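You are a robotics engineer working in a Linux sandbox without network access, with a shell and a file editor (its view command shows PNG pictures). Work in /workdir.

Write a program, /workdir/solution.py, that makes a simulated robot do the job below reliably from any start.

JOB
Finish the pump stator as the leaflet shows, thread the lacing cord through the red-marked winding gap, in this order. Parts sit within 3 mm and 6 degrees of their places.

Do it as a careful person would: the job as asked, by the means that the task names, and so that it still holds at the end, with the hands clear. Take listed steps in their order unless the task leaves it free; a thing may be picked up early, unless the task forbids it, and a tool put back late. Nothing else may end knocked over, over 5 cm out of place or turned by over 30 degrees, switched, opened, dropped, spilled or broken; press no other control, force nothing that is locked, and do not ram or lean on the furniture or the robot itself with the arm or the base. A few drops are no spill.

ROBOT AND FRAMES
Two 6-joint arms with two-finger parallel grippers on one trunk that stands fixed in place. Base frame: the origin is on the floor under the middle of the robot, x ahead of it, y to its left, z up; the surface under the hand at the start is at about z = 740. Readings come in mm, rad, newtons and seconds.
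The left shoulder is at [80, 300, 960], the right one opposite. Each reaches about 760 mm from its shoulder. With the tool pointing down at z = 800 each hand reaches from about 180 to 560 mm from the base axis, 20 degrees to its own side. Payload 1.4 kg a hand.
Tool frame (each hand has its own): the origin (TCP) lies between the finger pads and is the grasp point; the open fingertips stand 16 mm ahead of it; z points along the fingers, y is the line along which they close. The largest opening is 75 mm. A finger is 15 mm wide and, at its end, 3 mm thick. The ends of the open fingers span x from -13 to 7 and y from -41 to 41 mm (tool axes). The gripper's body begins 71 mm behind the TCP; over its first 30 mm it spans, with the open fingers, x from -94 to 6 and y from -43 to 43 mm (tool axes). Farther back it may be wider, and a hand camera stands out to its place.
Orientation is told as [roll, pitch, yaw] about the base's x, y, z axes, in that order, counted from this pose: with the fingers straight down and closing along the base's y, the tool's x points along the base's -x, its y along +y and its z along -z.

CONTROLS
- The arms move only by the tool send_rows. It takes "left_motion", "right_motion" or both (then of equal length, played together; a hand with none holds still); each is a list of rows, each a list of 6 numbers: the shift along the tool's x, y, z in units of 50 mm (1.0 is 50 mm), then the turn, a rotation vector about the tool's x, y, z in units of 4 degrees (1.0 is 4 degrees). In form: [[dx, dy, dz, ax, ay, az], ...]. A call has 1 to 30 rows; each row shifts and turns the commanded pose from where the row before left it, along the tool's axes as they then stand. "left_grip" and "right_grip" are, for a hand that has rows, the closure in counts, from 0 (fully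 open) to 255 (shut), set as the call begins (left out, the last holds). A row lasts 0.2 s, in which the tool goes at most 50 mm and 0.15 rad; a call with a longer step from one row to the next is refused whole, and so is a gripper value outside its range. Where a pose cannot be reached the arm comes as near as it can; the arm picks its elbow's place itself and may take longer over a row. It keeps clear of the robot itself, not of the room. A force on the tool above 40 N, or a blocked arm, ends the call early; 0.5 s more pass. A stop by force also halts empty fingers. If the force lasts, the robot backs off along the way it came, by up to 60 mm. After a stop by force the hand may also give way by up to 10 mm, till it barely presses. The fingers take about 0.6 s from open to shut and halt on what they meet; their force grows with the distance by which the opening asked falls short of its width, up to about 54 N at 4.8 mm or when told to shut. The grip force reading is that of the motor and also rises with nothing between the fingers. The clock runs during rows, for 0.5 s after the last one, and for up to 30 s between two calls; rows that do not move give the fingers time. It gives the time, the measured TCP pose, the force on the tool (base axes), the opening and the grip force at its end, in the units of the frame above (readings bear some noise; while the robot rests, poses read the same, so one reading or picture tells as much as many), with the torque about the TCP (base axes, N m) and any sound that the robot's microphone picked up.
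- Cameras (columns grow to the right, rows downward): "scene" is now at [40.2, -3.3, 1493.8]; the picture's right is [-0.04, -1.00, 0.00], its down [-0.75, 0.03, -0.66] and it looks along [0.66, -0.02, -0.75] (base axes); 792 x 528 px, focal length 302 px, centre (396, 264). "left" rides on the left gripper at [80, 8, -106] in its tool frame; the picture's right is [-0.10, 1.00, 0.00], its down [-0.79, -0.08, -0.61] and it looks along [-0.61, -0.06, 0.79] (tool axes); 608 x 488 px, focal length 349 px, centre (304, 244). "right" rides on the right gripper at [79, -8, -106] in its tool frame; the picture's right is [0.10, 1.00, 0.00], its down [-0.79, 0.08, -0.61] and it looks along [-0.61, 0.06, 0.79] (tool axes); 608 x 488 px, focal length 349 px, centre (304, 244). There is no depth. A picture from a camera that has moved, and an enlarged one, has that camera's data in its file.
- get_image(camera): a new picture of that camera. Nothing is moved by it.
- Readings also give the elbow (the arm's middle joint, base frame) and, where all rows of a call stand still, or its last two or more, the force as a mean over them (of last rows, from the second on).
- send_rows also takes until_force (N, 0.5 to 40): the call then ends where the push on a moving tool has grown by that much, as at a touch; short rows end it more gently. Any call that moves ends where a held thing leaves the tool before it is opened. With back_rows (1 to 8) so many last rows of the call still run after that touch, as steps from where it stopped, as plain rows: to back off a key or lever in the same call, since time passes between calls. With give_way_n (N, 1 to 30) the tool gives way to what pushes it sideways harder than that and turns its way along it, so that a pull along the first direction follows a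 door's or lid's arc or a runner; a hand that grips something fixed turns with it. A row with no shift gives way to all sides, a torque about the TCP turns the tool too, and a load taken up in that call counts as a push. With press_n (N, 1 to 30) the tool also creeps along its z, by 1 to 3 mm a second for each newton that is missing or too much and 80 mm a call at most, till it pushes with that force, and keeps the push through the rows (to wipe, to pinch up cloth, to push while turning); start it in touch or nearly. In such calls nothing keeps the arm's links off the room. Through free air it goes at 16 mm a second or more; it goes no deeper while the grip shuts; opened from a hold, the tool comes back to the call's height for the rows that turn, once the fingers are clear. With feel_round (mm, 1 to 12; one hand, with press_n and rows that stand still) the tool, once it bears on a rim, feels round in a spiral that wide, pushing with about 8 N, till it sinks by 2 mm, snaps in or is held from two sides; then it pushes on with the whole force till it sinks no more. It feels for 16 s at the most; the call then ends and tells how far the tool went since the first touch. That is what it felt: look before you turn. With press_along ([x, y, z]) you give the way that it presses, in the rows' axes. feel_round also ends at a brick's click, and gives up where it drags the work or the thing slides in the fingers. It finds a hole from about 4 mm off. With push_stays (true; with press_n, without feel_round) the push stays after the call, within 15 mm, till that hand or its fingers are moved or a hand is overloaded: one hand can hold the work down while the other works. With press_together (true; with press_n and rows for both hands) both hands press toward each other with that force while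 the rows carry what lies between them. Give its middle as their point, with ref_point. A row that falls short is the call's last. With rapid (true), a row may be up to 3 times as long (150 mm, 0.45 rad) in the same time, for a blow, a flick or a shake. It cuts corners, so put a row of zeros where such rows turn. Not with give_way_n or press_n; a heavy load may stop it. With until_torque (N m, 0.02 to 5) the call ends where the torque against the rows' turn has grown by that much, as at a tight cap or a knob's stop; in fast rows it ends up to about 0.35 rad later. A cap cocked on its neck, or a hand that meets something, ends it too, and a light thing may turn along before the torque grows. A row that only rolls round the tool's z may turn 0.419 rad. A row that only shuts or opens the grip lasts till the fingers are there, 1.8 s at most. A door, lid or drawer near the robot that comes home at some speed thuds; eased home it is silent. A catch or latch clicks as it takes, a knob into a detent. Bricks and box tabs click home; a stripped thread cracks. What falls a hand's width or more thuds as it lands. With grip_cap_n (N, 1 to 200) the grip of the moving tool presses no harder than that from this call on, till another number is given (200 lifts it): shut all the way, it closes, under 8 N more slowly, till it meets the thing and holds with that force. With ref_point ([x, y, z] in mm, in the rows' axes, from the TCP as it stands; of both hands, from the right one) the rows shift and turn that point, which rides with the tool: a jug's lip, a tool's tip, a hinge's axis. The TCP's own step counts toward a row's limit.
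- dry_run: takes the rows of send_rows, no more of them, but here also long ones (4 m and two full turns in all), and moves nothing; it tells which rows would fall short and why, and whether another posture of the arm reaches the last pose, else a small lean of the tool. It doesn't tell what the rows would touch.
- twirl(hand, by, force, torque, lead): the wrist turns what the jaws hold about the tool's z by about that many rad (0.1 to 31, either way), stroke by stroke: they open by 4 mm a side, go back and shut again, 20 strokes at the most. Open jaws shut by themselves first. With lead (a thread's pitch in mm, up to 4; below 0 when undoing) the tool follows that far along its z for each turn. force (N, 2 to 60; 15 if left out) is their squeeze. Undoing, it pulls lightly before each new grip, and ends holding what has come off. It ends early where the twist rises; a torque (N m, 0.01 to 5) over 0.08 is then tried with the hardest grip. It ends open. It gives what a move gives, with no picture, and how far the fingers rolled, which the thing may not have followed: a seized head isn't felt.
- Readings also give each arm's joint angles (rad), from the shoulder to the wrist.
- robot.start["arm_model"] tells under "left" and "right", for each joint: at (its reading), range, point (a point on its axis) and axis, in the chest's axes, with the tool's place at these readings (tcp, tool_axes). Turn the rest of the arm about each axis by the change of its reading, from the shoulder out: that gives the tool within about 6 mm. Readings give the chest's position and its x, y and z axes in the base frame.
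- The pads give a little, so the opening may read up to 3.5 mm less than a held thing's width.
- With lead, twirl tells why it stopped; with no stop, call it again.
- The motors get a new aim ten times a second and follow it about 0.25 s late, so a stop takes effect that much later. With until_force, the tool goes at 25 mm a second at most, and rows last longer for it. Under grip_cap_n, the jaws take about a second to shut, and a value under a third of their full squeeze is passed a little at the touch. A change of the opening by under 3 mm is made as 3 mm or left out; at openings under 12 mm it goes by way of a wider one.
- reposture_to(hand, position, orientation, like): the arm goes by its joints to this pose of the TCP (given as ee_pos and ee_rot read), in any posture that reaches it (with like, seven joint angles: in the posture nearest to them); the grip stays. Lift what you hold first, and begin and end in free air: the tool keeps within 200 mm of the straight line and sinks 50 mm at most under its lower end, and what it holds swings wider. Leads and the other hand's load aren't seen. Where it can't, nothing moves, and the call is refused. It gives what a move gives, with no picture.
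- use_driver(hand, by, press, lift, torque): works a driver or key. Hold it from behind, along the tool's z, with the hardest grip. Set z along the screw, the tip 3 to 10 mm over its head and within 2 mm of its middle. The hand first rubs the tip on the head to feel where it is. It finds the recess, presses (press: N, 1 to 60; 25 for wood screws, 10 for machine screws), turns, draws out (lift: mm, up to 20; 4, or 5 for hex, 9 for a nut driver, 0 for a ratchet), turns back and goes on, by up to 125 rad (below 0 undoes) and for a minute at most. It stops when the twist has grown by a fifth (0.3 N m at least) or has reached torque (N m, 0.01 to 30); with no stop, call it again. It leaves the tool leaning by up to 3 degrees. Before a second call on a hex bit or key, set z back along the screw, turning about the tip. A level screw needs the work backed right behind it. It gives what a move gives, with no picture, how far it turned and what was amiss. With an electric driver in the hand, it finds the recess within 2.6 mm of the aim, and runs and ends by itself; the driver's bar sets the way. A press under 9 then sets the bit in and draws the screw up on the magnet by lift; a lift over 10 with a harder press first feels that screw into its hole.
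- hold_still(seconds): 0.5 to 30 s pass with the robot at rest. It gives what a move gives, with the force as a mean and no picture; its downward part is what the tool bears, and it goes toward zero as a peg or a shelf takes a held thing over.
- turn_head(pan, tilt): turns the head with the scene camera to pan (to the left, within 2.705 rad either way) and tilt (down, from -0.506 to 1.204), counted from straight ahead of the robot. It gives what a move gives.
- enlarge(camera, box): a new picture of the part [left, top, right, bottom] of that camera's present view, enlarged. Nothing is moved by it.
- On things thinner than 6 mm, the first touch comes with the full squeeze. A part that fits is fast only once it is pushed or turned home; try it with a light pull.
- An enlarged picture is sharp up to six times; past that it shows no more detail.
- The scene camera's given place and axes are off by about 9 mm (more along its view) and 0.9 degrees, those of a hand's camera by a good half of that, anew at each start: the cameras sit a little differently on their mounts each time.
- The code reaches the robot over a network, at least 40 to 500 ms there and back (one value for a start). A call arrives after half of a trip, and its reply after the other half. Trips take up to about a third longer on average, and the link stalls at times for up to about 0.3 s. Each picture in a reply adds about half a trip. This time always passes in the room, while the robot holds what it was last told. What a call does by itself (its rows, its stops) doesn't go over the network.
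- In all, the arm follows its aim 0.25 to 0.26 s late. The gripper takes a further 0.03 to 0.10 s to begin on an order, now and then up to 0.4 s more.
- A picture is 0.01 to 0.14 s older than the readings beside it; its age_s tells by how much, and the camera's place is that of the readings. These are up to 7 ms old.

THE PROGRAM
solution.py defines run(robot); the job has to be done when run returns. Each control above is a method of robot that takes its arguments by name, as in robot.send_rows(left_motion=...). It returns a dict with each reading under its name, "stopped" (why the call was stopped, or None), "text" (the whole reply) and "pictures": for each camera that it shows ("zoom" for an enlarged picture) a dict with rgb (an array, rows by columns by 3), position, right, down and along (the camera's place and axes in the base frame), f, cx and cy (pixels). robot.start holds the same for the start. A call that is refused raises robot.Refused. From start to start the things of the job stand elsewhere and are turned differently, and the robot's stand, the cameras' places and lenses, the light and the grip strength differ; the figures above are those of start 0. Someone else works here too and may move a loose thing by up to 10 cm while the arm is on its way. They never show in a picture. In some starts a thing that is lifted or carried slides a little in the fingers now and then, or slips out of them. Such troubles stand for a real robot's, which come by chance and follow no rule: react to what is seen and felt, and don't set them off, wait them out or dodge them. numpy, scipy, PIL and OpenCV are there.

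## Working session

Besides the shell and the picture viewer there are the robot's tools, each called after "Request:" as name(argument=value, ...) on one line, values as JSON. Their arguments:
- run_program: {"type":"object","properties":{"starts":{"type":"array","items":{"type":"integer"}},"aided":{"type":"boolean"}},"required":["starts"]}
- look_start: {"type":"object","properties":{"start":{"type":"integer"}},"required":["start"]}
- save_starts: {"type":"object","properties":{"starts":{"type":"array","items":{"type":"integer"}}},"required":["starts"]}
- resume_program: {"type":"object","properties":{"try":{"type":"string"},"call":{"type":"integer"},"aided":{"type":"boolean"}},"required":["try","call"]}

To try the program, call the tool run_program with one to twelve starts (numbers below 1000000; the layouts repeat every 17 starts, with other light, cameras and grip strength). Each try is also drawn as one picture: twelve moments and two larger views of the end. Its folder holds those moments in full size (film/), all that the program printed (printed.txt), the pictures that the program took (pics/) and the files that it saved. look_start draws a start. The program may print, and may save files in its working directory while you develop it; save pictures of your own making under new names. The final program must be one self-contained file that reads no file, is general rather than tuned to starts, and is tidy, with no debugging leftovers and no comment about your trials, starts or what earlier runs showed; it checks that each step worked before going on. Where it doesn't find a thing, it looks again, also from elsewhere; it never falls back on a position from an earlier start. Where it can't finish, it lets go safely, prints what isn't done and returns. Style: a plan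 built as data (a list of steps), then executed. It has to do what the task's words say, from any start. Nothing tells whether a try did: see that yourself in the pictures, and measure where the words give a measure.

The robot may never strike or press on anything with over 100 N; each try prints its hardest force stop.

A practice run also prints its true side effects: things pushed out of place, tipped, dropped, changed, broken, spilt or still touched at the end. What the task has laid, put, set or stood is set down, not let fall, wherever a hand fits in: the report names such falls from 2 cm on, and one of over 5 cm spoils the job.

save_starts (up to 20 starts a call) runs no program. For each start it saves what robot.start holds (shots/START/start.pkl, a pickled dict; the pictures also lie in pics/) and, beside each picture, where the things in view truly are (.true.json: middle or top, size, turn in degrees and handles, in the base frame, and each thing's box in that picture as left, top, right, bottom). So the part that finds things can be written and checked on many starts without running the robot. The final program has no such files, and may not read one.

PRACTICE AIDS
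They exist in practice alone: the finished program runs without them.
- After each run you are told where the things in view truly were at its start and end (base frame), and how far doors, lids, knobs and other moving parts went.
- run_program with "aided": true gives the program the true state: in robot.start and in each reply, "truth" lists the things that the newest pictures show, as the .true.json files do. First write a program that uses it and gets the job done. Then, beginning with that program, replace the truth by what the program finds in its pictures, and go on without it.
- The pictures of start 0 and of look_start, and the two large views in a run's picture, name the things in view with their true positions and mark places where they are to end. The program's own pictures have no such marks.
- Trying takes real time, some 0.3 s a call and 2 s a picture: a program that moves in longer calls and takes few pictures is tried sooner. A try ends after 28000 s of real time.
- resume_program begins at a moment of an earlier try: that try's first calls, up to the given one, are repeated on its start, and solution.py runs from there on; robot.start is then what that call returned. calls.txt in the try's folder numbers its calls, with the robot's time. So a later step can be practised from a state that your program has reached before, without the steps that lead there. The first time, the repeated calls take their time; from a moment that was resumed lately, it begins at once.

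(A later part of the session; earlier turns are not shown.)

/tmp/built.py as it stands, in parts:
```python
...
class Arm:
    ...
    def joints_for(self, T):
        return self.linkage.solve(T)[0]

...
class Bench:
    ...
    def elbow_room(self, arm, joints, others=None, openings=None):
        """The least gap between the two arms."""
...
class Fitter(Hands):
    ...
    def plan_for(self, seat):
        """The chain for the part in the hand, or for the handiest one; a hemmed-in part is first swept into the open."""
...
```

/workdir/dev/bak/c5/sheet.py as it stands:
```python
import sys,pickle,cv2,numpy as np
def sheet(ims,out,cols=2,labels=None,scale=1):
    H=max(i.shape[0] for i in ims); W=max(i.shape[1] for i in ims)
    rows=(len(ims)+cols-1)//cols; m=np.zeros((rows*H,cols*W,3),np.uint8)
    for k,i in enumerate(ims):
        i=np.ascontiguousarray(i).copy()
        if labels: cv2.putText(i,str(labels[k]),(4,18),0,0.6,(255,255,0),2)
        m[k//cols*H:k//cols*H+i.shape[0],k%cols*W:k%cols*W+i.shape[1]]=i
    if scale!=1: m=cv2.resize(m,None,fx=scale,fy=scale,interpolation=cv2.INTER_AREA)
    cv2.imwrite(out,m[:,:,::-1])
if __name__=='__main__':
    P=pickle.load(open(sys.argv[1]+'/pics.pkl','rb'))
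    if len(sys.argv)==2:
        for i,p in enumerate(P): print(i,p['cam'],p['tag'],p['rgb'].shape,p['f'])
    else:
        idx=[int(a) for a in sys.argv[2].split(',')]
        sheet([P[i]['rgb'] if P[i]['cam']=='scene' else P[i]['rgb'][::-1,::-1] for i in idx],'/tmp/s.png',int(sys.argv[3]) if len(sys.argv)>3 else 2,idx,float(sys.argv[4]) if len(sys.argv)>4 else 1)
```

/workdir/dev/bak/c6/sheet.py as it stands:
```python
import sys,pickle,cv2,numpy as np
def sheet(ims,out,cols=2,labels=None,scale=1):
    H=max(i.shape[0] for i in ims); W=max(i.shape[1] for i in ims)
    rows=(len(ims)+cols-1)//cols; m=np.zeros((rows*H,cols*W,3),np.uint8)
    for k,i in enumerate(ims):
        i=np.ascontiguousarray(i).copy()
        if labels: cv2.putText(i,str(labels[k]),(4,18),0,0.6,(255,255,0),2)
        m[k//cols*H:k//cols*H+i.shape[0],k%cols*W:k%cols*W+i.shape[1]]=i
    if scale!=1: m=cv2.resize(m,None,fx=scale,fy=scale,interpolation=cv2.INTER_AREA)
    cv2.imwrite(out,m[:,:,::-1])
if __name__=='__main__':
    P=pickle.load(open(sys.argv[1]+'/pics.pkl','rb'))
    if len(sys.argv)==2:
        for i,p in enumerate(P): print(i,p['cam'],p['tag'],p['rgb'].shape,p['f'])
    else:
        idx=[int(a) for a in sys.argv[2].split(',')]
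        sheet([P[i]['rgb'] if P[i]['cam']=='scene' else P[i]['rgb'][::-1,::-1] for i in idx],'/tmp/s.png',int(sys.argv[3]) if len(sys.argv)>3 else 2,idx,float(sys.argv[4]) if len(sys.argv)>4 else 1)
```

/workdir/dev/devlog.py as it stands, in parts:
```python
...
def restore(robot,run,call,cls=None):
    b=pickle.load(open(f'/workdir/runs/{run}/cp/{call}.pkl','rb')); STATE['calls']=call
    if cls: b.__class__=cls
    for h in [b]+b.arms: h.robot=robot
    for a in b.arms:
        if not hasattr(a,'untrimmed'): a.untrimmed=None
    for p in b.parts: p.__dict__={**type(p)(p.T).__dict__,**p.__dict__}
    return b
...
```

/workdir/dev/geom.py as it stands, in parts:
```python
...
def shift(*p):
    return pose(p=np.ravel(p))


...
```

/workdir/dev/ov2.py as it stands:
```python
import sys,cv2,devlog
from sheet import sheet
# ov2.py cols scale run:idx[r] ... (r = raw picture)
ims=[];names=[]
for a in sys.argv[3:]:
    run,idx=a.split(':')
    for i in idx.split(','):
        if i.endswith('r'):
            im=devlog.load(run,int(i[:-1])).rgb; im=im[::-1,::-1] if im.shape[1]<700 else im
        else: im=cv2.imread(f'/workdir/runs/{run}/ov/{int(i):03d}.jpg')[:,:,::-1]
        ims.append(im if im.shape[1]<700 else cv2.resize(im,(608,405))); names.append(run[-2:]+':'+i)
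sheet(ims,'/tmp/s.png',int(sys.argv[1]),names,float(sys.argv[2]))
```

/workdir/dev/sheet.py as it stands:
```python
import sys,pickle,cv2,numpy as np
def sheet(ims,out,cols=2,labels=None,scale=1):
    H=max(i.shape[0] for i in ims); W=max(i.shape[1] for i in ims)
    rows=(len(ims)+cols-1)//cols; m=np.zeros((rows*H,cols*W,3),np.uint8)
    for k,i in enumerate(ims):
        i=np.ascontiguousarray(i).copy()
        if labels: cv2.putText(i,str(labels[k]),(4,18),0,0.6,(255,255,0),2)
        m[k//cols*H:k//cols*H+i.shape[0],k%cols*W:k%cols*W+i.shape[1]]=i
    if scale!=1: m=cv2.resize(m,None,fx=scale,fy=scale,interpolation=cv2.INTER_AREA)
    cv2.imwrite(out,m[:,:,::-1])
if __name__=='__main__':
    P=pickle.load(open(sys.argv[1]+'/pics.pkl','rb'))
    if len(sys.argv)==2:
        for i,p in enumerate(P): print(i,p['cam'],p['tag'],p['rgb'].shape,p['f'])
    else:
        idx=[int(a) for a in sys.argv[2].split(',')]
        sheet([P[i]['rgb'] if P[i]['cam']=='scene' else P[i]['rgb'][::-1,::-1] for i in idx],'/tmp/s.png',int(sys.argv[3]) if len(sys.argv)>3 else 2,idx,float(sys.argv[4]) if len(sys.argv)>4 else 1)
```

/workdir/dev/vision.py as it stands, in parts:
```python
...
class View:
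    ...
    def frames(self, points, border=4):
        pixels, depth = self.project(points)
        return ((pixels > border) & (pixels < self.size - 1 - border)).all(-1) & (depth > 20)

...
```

View /tmp/s.png

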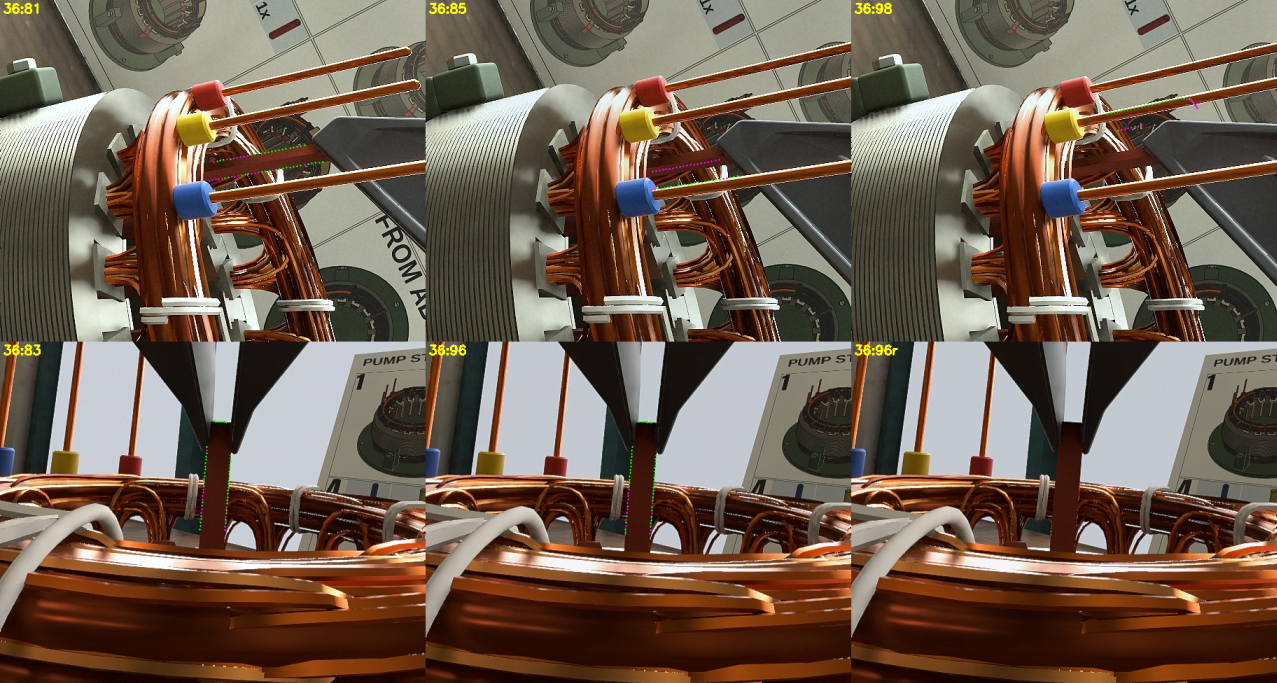

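```bash
cd /workdir/dev; cat > /tmp/t.py <<'E'
import re,numpy as np
for s in (35,41,42,45,50):
    step=0;row={}
    for l in open(f'/workdir/runs/024_start{s}/log.txt'):
        w=l.split()
        if '=====' in l: step=int(w[4])
        if len(w)<5: continue
        v=[float(x) for x in re.findall(r'-?\d+\.\d*',l.split(w[3],1)[1])]
        if w[3]=='watched' and step not in row: row[step]=[f'w{v[0]:.2f} {np.linalg.norm(v[1:4]):.1f}']
        if w[3]=='ENTRY' and len(row.setdefault(step,[]))<5: row[step].append(f'{w[4][0]}{v[0]:.0f}/{np.hypot(v[1],v[2]):.1f}')
        if w[3]=='SEATED': row.setdefault(step,[]).append(f'S{v[0]:.2f},{w[5]},z{v[3]:.0f}')
    print(s,' | '.join(f'{k}: '+' '.join(r[:7]) for k,r in row.items() if k<17))
E
python3 /tmp/t.py; for s in 35 41 42 45 50; do grep -A2 " closed " ../runs/024_start$s/log.txt | grep " held " | awk '{print}' | python3 -c "
import sys,re,numpy as np
o=[]
for l in sys.stdin:
    v=[float(x) for x in re.findall(r'-?\d+\.\d*',l.split('held')[1])]; o.append(f'{l.split()[5][:2]}{v[0]:.1f}/{np.linalg.norm(v[1:4]):.0f}/{np.linalg.norm(v[4:7]):.0f}')
print(' '.join(o))"; done
```

```text
35 5: w0.90 0.6 T-8/10.4 T-10/7.1 T-23/23.5 F-7/0.6
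41 5: F-7/1.8 F-9/1.9 F-9/1.7 S0.50,28,z-0 | 6: F-7/0.1 F-7/0.3 F-8/0.3 S0.61,35,z-0 | 7: w0.79 0.9 T-8/0.4 S0.83,43,z-0 | 8: w0.72 0.5 T-8/0.6 S0.70,57,z-0 | 9: w0.78 5.4 T-7/0.6 S0.56,38,z-0 | 10: w0.74 2.6 T-8/0.6 S0.58,32,z-0 | 14: F-1/0.4 F-8/1.2 F-8/1.0 S0.65,72,z-1 | 15: w1.00 4.9 T-7/0.7 S0.63,140,z-1 | 16: w1.00 7.3 T0/0.8 T-8/0.4 S0.73,169,z-1
42 5: w0.94 2.4 T-2/4.7 T-8/0.4 S0.63,48,z-0 | 6: w0.93 0.9 T-8/0.5 S0.73,41,z-0 | 7: F-8/0.7 F-8/0.9 F-8/0.8 S0.71,27,z0 | 8: w0.93 0.3 T-7/5.0 T-8/0.2 S0.83,34,z-0 | 9: w0.94 4.1 F-7/0.4 F-8/0.3 F-8/0.5 S0.69,46,z-0 | 10: w0.68 3.2 T-8/0.3 S0.67,35,z-0 | 11: w0.70 0.6 T-7/2.4 S0.80,106,z-0 S0.91,147,z-1 | 12: w0.98 1.6 T-8/0.6 S0.66,94,z-0 S0.72,118,z-0 | 13: w0.91 0.4 T-8/1.5 S0.75,126,z-0 | 14: w1.00 2.9 T-9/0.4 S0.87,197,z-1 | 15: w1.00 2.5 T-7/0.9 S0.75,171,z-0 | 16: w1.00 2.2 T-9/0.6 S0.83,184,z0
45 5: w0.98 2.3 T-6/13.3 T-8/0.4 S0.39,23,z0 | 6: w0.80 4.1 T-6/13.2 T-7/13.4 T-4/13.5 T-10/0.5 S0.67,49,z-0 | 7: w0.54 0.6 T-4/0.6 S0.74,31,z-0 | 8: F-7/4.7 F-7/3.9 F-8/0.6 S0.51,27,z0 | 9: w0.85 0.4 T-7/1.7 S0.71,32,z-0 | 10: w0.95 0.5 T-8/0.6 S0.67,33,z-0 | 11: w0.97 2.8 T-6/2.3 S0.78,102,z-0 S0.63,105,z0 | 12: w0.99 1.1 T-9/1.0 S0.82,133,z-1 | 13: w0.76 1.2 T-7/0.6 S0.79,128,z-0 | 14: w1.00 2.8 T-7/0.1 S0.69,156,z-1 | 15: w1.00 1.5 T-9/0.2 S0.71,159,z-1 | 16: w1.00 2.3 T-1/1.1 T-7/0.8 S0.79,181,z-1
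50 5: F-8/1.1 F-9/1.2 F-9/1.3 S0.51,33,z21 | 6: F-8/1.5 F-7/2.4 F-8/1.3 S0.61,33,z-0 | 7: w0.77 0.7 F-8/1.7 F-7/1.7 F-7/1.6 S0.57,40,z-0 | 8: w0.80 1.4 T-8/0.3 S0.86,57,z0 | 9: w0.91 0.4 T-9/0.4 S0.56,49,z-0 | 10: w0.88 0.8 T-8/2.6 S0.56,47,z-0 | 11: w0.93 2.6 T-6/0.7 S0.84,143,z-1 | 14: F-7/0.7 F-8/0.6 F-8/0.5 S0.85,94,z-1 | 15: w0.96 1.8 T-7/0.1 S0.88,192,z-1 | 16: w1.00 1.0 T-6/0.3 S0.75,174,z-0
we1.0/1/1 we1.0/2/1
we1.0/1/1 we1.0/1/1 we1.0/1/1 we1.0/0/0 we1.0/1/0 we1.0/1/0 se0.1/0/0 se0.1/0/0 se0.1/1/1 sl0.8/1/0 sl0.8/1/1 bo0.5/0/0
we1.0/3/2 we1.0/1/1 we1.0/0/0 we1.0/0/0 we1.0/2/1 we1.0/1/1 se0.6/1/1 se0.9/0/0 se0.8/1/1 se0.4/1/0 se0.9/1/1 se0.6/0/0 sl1.0/0/0 sl0.9/1/0 sl1.0/1/0 bo0.7/1/1
we1.0/1/0 we1.0/3/2 we1.0/2/1 we1.0/2/1 we1.0/1/0 we1.0/1/0 se0.3/1/1 se0.7/0/1 se0.7/1/1 se1.0/1/1 sl0.9/2/2 sl1.0/1/0 bo0.6/0/0
we1.0/1/1 we1.0/1/1 we1.0/2/1 we1.0/3/2 we1.0/0/1 we1.0/1/1 se0.2/0/0 se0.2/1/0 se0.5/1/1 sl1.0/1/0 sl1.0/2/1
```

```bash
cd /workdir/dev; sed -n '/c54 t149 look/,/c66/p' ../runs/024_start34/log.txt | cut -c1-230 | grep -v "^  File\|^    " | head -24; cat > /tmp/t.py <<'E'
import devlog,time,traceback,builtins
builtins.traceback=traceback
devlog.STATE['offline']=True
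from job import *
for run,cp in (('024_start34',52),('024_start46',43)):
    j=devlog.restore(None,run,cp,Job)
    seat=j.steps[j.index].arguments[0]
    ch=j.plan_for(seat)
    (giver,given),(taker,taken)=ch.links[:2]
    part=giver.held
    for back in (35,14,0):
        q=taker.joints_for(part.T@taken.T@shift(-Z*back))
        print(back,np.degrees(q).round(),'room',round(j.elbow_room(taker,q,openings=(22,9)),1),[f[:3,3].round() for f in taker.on_base.frames(q)[2:]])
    print('giver',np.degrees(giver.joints).round(),[f[:3,3].round() for f in giver.on_base.frames(giver.joints)[2:]])
E
./py /tmp/t.py | sed 's/array//g'
```

```text
  171 c54 t149 look right slot wedge 0.97 77 [ 4.91  0.73  0.61  0.56 -0.43  1.75] [0.25 1.43 3.66] [ov16]
  180 c55 t156 TEXT ["right hand out of reach, approached as far as the arm can: row 17 (row 17: the arm would meet the robot's body; short by 12.0 mm and 0.122 rad)"] 
  181 c56 t157 TEXT ["right hand out of reach, approached as far as the arm can: row 1 (row 1: the arm would meet the robot's body; short by 4.0 mm and 0.0 rad)"] 
  181 c56 t157   settle [  7.19  17.68 -69.13] [-0.8  0.8  0.6] 
  182 c57 t158 TEXT ["right hand out of reach, approached as far as the arm can: row 1 (row 1: the arm would meet the robot's body; short by 12.0 mm and 0.0 rad)"] 
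  182 c57 t158   settle [  7.2   17.71 -69.12] [-1.2  1.5  0. ] 
  183 c58 t159 TEXT ["right hand out of reach, approached as far as the arm can: row 1 (row 1: the arm would meet the robot's body; short by 12.0 mm and 0.0 rad)"] 
  183 c58 t159   settle [  7.2   17.71 -69.12] [-1.9  0.5 -0.3] 
  184 c59 t160 TEXT ["right hand out of reach, approached as far as the arm can: row 1 (row 1: the arm would meet the robot's body; short by 12.0 mm and 0.0 rad)"] 
  184 c59 t160   settle [  7.2   17.71 -69.12] [-0.4 -0.3 -0.1] 
  185 c60 t161 TEXT ["right hand out of reach, approached as far as the arm can: row 1 (row 1: the arm would meet the robot's body; short by 11.0 mm and 0.0 rad)"] 
  185 c60 t161   settle [  7.2   17.71 -69.12] [-0.6  0.4  0.5] 
  186 c61 t162 TEXT ["right hand out of reach, approached as far as the arm can: row 1 (row 1: the arm would meet the robot's body; short by 11.0 mm and 0.0 rad)"] 
  187 c62 t162 look right slot wedge 0.99 93 [-0.65 -0.24  0.4  -0.16  0.42  0.2 ] [0.44 0.7  0.98] [ov17]
  190 c63 t166 TEXT ['right hand out of reach, approached as far as the arm can: row 11 (row 11: joint 4 at its end (1 is at the shoulder); short by 12.0 mm and 0.0 rad)'] 
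  190 c63 t166   settle [  22.76   64.63 -173.03] [-1.6  1.2 -0.4] 
  193 c64 t170 TEXT ["right hand out of reach, approached as far as the arm can: row 12 (row 12: the arm would meet the robot's body; short by 10.0 mm and 0.0 rad)"] 
  193 c64 t170   settle [  5.4    2.33 -67.63] [ 0.1 -1.   1. ] 
  194 c65 t171 TEXT ["right hand out of reach, approached as far as the arm can: row 1 (row 1: the arm would meet the robot's body; short by 11.0 mm and 0.0 rad)"] 
  194 c65 t171   settle [  5.31   1.93 -67.33] [0.1 0.  0.8] 
  195 c66 t172 TEXT ["right hand out of reach, approached as far as the arm can: row 1 (row 1: the arm would meet the robot's body; short by 11.0 mm and 0.0 rad)"] 
    0 c52 t0 chain 87.25 [('left', 64), ('right', 35), ('left', 29), ('right', 7)] 33.00 
35 [ 84.  54.  94.  90.  69. -95.] room 24.4 [([  86.,  -67., 1114.]), ([101.,  63., 898.]), ([ 94.,   1., 860.]), ([ 94.,   1., 860.]), ([262., -33., 846.])]
14 [  80.   53.   97.   82.   72. -102.] room 15.8 [([ 101.,  -73., 1120.]), ([123.,  50., 901.]), ([113.,  -8., 856.]), ([113.,  -8., 856.]), ([281., -42., 842.])]
0 [  77.   51.  100.   76.   74. -107.] room 24.4 [([ 110.,  -79., 1125.]), ([137.,  39., 904.]), ([125., -14., 853.]), ([125., -14., 853.]), ([294., -48., 840.])]
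giver [-27.  46.  81.  35.  63. -26.] [([ 249.,  205., 1142.]), ([428., 115., 990.]), ([448., 105., 919.]), ([448., 105., 919.]), ([360., -26., 852.])]
    1 c43 t0 chain 84.94 [('left', 64), ('right', 36), ('left', 61), ('right', 5)] 33.00 
35 [ 88.  41.  94.  83.  64. -84.] room 24.1 [([  66., -105., 1158.]), ([ 71.,  72., 979.]), ([ 70.,  26., 921.]), ([ 70.,  26., 921.]), ([238.,  -3., 898.])]
14 [ 85.  40.  97.  75.  66. -91.] room 14.7 [([  77., -111., 1162.]), ([ 92.,  60., 976.]), ([ 88.,  20., 914.]), ([ 88.,  20., 914.]), ([257.,  -9., 891.])]
0 [ 83.  39. 100.  69.  68. -96.] room 24.3 [([  84., -114., 1164.]), ([105.,  50., 975.]), ([101.,  16., 909.]), ([101.,  16., 909.]), ([269., -13., 887.])]
giver [-32.  37.  67.  74.  36. -24.] [([ 211.,  206., 1171.]), ([ 420.,   77., 1113.]), ([ 422.,   76., 1039.]), ([ 422.,   76., 1039.]), ([334.,  -1., 913.])]
```

```bash
cd /workdir/dev; tail -12 ../runs/024_start45/log.txt | cut -c1-150; echo; ./lg 024_start50 "===== 17" 26 170 | grep -v "CHECK\|vantage"; echo;  ./lg 024_start41 "===== 17" 50 170 | grep -v "CHECK\|vantage\|stator"
```

```text
  File "/workdir/dev/body.py", line 46, in spare
    joints, stretch = self.solve(T)
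                      ~~~~~~~~~~^^^
  File "/workdir/dev/body.py", line 31, in solve
    T = inv(self.root) @ T
        ~~~^^^^^^^^^^^
  File "/workdir/dev/geom.py", line 41, in inv
    return pose(T[:3, :3].T, -T[:3, :3].T @ T[:3, 3])
  File "/workdir/dev/geom.py", line 27, in pose
    T = np.eye(4)
RecursionError: maximum recursion depth exceeded
 

 2884 c1284 t2114 ===== 17 finding the bodkin cpu 518 MB 151 
 2893 c1287 t2126 lying lacing bodkin [((0.21), (0.48), ([ -61., -258.,  -89.]), ([ 0.01, -1.  , -0.  ])), ((0.21), (0.45), ([ -61., -266.,  -89.]), ([ 0., -1.,  0.])), (
 2898 c1289 t2131 rests 0.86 37 [-1.23  1.96  0.66 -0.01 -0.01  0.05] [ov767]
 2899 c1289 t2131 study [(0, 0.0, 0.0, ([ -61.1, -258.1,  -89. ]), ([-0., -1., -0.])), (0, 0.0, 0.0, ([ -61.1, -258.1,  -89. ]), ([-1.,  0., -0.])), (0, 0.0, 0.0, ([ -61.
 2901 c1291 t2135 rests 0.00 0 [0. 0. 0. 0. 0. 0.] [ov769]
 2902 c1291 t2135 study [(0, 0.0, 0.0, ([ -60.9, -307.2,  -89. ]), ([-0., -1., -0.])), (0, 0.0, 0.0, ([ -60.9, -307.2,  -89. ]), ([-1.,  0., -0.])), (0, 0.0, 0.0, ([ -60.
 2906 c1293 t2139 lying lacing bodkin [((0.39), (0.65), ([ -56., -152.,  -89.]), ([ 0.01, -1.  , -0.  ])), ((0.36), (0.56), ([ -56., -152.,  -89.]), ([ 0.02, -1.  ,  0.  
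 2909 c1295 t2142 rests 0.79 81 [-0.29  3.39 -2.99 -0.05  0.    0.44] [ov772]
 2921 c1295 t2142 study [(0, (0.52), (0.64), ([ -54.1, -154. ,  -88.4]), ([ 1., -0., -0.])), (0, (0.56), (0.62), ([ -53.5, -153.8,  -89.4]), ([-0.  , -1.  ,  0.03])), (0,
 2930 c1297 t2157 rests 0.75 85 [ 3.07  2.15 -1.43 -0.08 -0.03  0.11] [ov774]
 2933 c1297 t2157 study [((0.89), (0.64), (0.78), ([ -52.1, -154.6,  -95.2]), ([0.  , 1.  , 0.01])), ((0.88), (0.66), (0.74), ([ -52.4, -154.7,  -94.7]), ([-1.,  0.,  0.]
 2933 c1297 t2157 TRUTH lacing bodkin [ -52. -151.  -93.] t90 y-90 
 2933 c1297 t2157 ===== 18 bodkin in the marked gap cpu 538 MB 155 
 2954 c1297 t2157 fingering 107 -1.53 left [[   0.71   -0.71    0.  ]
 [   0.      0.     -1.  ]
 [ -65.66 -148.63  -71.41]] [30.   -0.09  0.    0.    0.    0.  ] 
 2981 c1299 t2185 TROUBLE no clear way for the left arm Traceback (most recent call last):
arm.Unreachable: no clear way for the left arm

 4739 c1422 t2563 ===== 17 finding the bodkin cpu 689 MB 162 
 4751 c1425 t2574 lying lacing bodkin [((0.47), (0.63), ([ -70., -166.,  -89.]), ([ 0.09, -1.  , -0.  ])), ((0.37), (0.58), ([ -71., -165.,  -89.]), ([ 0.09, -1.  , -0.  
 4759 c1427 t2580 rests 0.61 106 [-5.94  6.71  1.55 -0.04 -0.02  0.26] [ov820]
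 4765 c1427 t2580 study [(0, (0.74), (0.9), ([ -70.6, -169.5,  -88.6]), ([ 0.99, -0.03,  0.14])), (0, (0.44), (0.46), ([ -69.4, -164.6,  -90. ]), ([-0.03, -0.98,  0.2 ]))
 4773 c1429 t2590 rests 0.48 64 [ 0.17 -2.5  -3.54 -0.15 -0.    0.52] [ov822]
 4775 c1429 t2590 study [((1.04), (0.4), (0.44), ([ -71.2, -169.6,  -80.5]), ([-0.95,  0.04,  0.3 ])), ((1.03), (0.37), (0.4), ([ -71.3, -169.1,  -77.7]), ([ 0.95, -0.02,
 4775 c1429 t2590 TRUTH lacing bodkin [ -76. -164.  -81.] t18 y-95 
 4775 c1429 t2590 ===== 18 bodkin in the marked gap cpu 699 MB 162 
 4778 c1429 t2590 chain 3.50 [('right', 71)] 9.00 
 4789 c1431 t2600 look right lacing bodkin 0.87 131 [-2.02  2.88  1.34 -0.96  0.21  0.02] [0.75 1.92 1.88] [ov824]
 4793 c1434 t2605 look right lacing bodkin 0.29 8 [-0.4   0.85 -1.49  0.4  -0.02 -0.26] [0.62 1.71 0.75] [ov825]
 4799 c1436 t2609 closed 0.00 [-0.27  0.68 -0.51 -0.25 -0.02 -0.17] [ 0.71 -0.05  0.15] 
 4803 c1439 t2612 TROUBLE the fingers missed the lacing bodkin Traceback (most recent call last):
arm.Trouble: the fingers missed the lacing bodkin
 [ov826]
 4807 c1439 t2612 chain 3.50 [('right', 71)] 9.00 
 4814 c1441 t2619 look right lacing bodkin 0.08 12 [ 0.71  0.25 -0.26 -0.98 -0.16 -0.76] [1.81 2.24 2.55] [ov827]
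 4818 c1443 t2621 look right lacing bodkin 0.07 10 [-1.49  0.5   1.1  -0.8  -0.21 -0.88] [2.4  3.3  2.67] [ov828]
 4819 c1444 t2621 TROUBLE the lacing bodkin is not where it should be Traceback (most recent call last):
arm.Lost: the lacing bodkin is not where it should be
 [ov829]
 4829 c1446 t2628 lying lacing bodkin [((0.33), (0.66), ([ -96., -162.,  -89.]), ([-0.93, -0.37, -0.  ])), ((0.27), (0.61), ([ -96., -162.,  -89.]), ([-0.93, -0.37, -0.  
 4835 c1448 t2634 rests 0.58 117 [-5.87  6.76  3.49 -0.04 -0.01  0.1 ] [ov831]
 4841 c1448 t2634 study [(0, (0.64), (0.8), ([ -91.6, -167.9,  -95.8]), ([1.  , 0.  , 0.01])), (0, (0.43), (0.52), ([ -91.7, -167.3,  -95.3]), ([-0.  , -1.  , -0.01])), (
 4851 c1450 t2645 rests 0.46 85 [-3.86  4.57 -2.15 -0.08 -0.01  0.43] [ov833]
 4853 c1450 t2645 study [((1.09), (0.72), (0.87), ([ -91.9, -168.9,  -89.6]), ([-1.  , -0.  , -0.01])), ((0.93), (0.64), (0.78), ([ -91.9, -168.9,  -89.6]), ([ 1.  ,  0. 
 4853 c1450 t2645 TRUTH lacing bodkin [ -96. -162.  -90.] t179 y-159 
 4859 c1450 t2645 chain 6.18 [('right', 63)] 9.00 
 4872 c1452 t2660 look right lacing bodkin 0.60 91 [-5.3   4.63  1.19 -0.4  -0.09 -0.44] [1.36 2.17 1.37] [ov835]
 4881 c1455 t2665 look right lacing bodkin 0.10 3 [ 0.4   0.87 -0.57  0.2  -0.25 -0.31] [1.55 1.24 1.45] [ov836]
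 4889 c1457 t2669 closed 0.00 [ 0.11  0.84 -0.73  0.17 -0.28 -0.24] [-0.75 -0.28  0.45] 
 4896 c1460 t2672 TROUBLE the fingers missed the lacing bodkin Traceback (most recent call last):
arm.Trouble: the fingers missed the lacing bodkin
 [ov837]
 4902 c1460 t2672 chain 5.39 [('right', 70)] 9.00 
 4908 c1462 t2680 look right lacing bodkin 0.64 96 [ 4.01 -2.19 -2.23 -1.24  0.1   1.36] [1.88 2.06 1.13] [ov838]
```

```bash
cd /workdir/dev; ./py ov2.py 3 0.7 024_start41:820,822,824,825,835,836; sed -n '/c1299 t2185 TROUBLE/,/Unreach/p' ../runs/024_start50/log.txt | grep -A1 File | grep "^    " | cut -c1-130
```

```text
    return step.action(self, *step.arguments)
    self.place(seat)
    chain = self.plan_for(seat)
    self.sweep_out(parts[0])
    self.close_in(arm, part, Hold(hold, 0), spread(3.5, 2), 0)
    self.travel(arm, self.lookout(arm, part, part.T @ hold.T), opening)
    raise Unreachable(f"no clear way for the {arm.name} arm")
```

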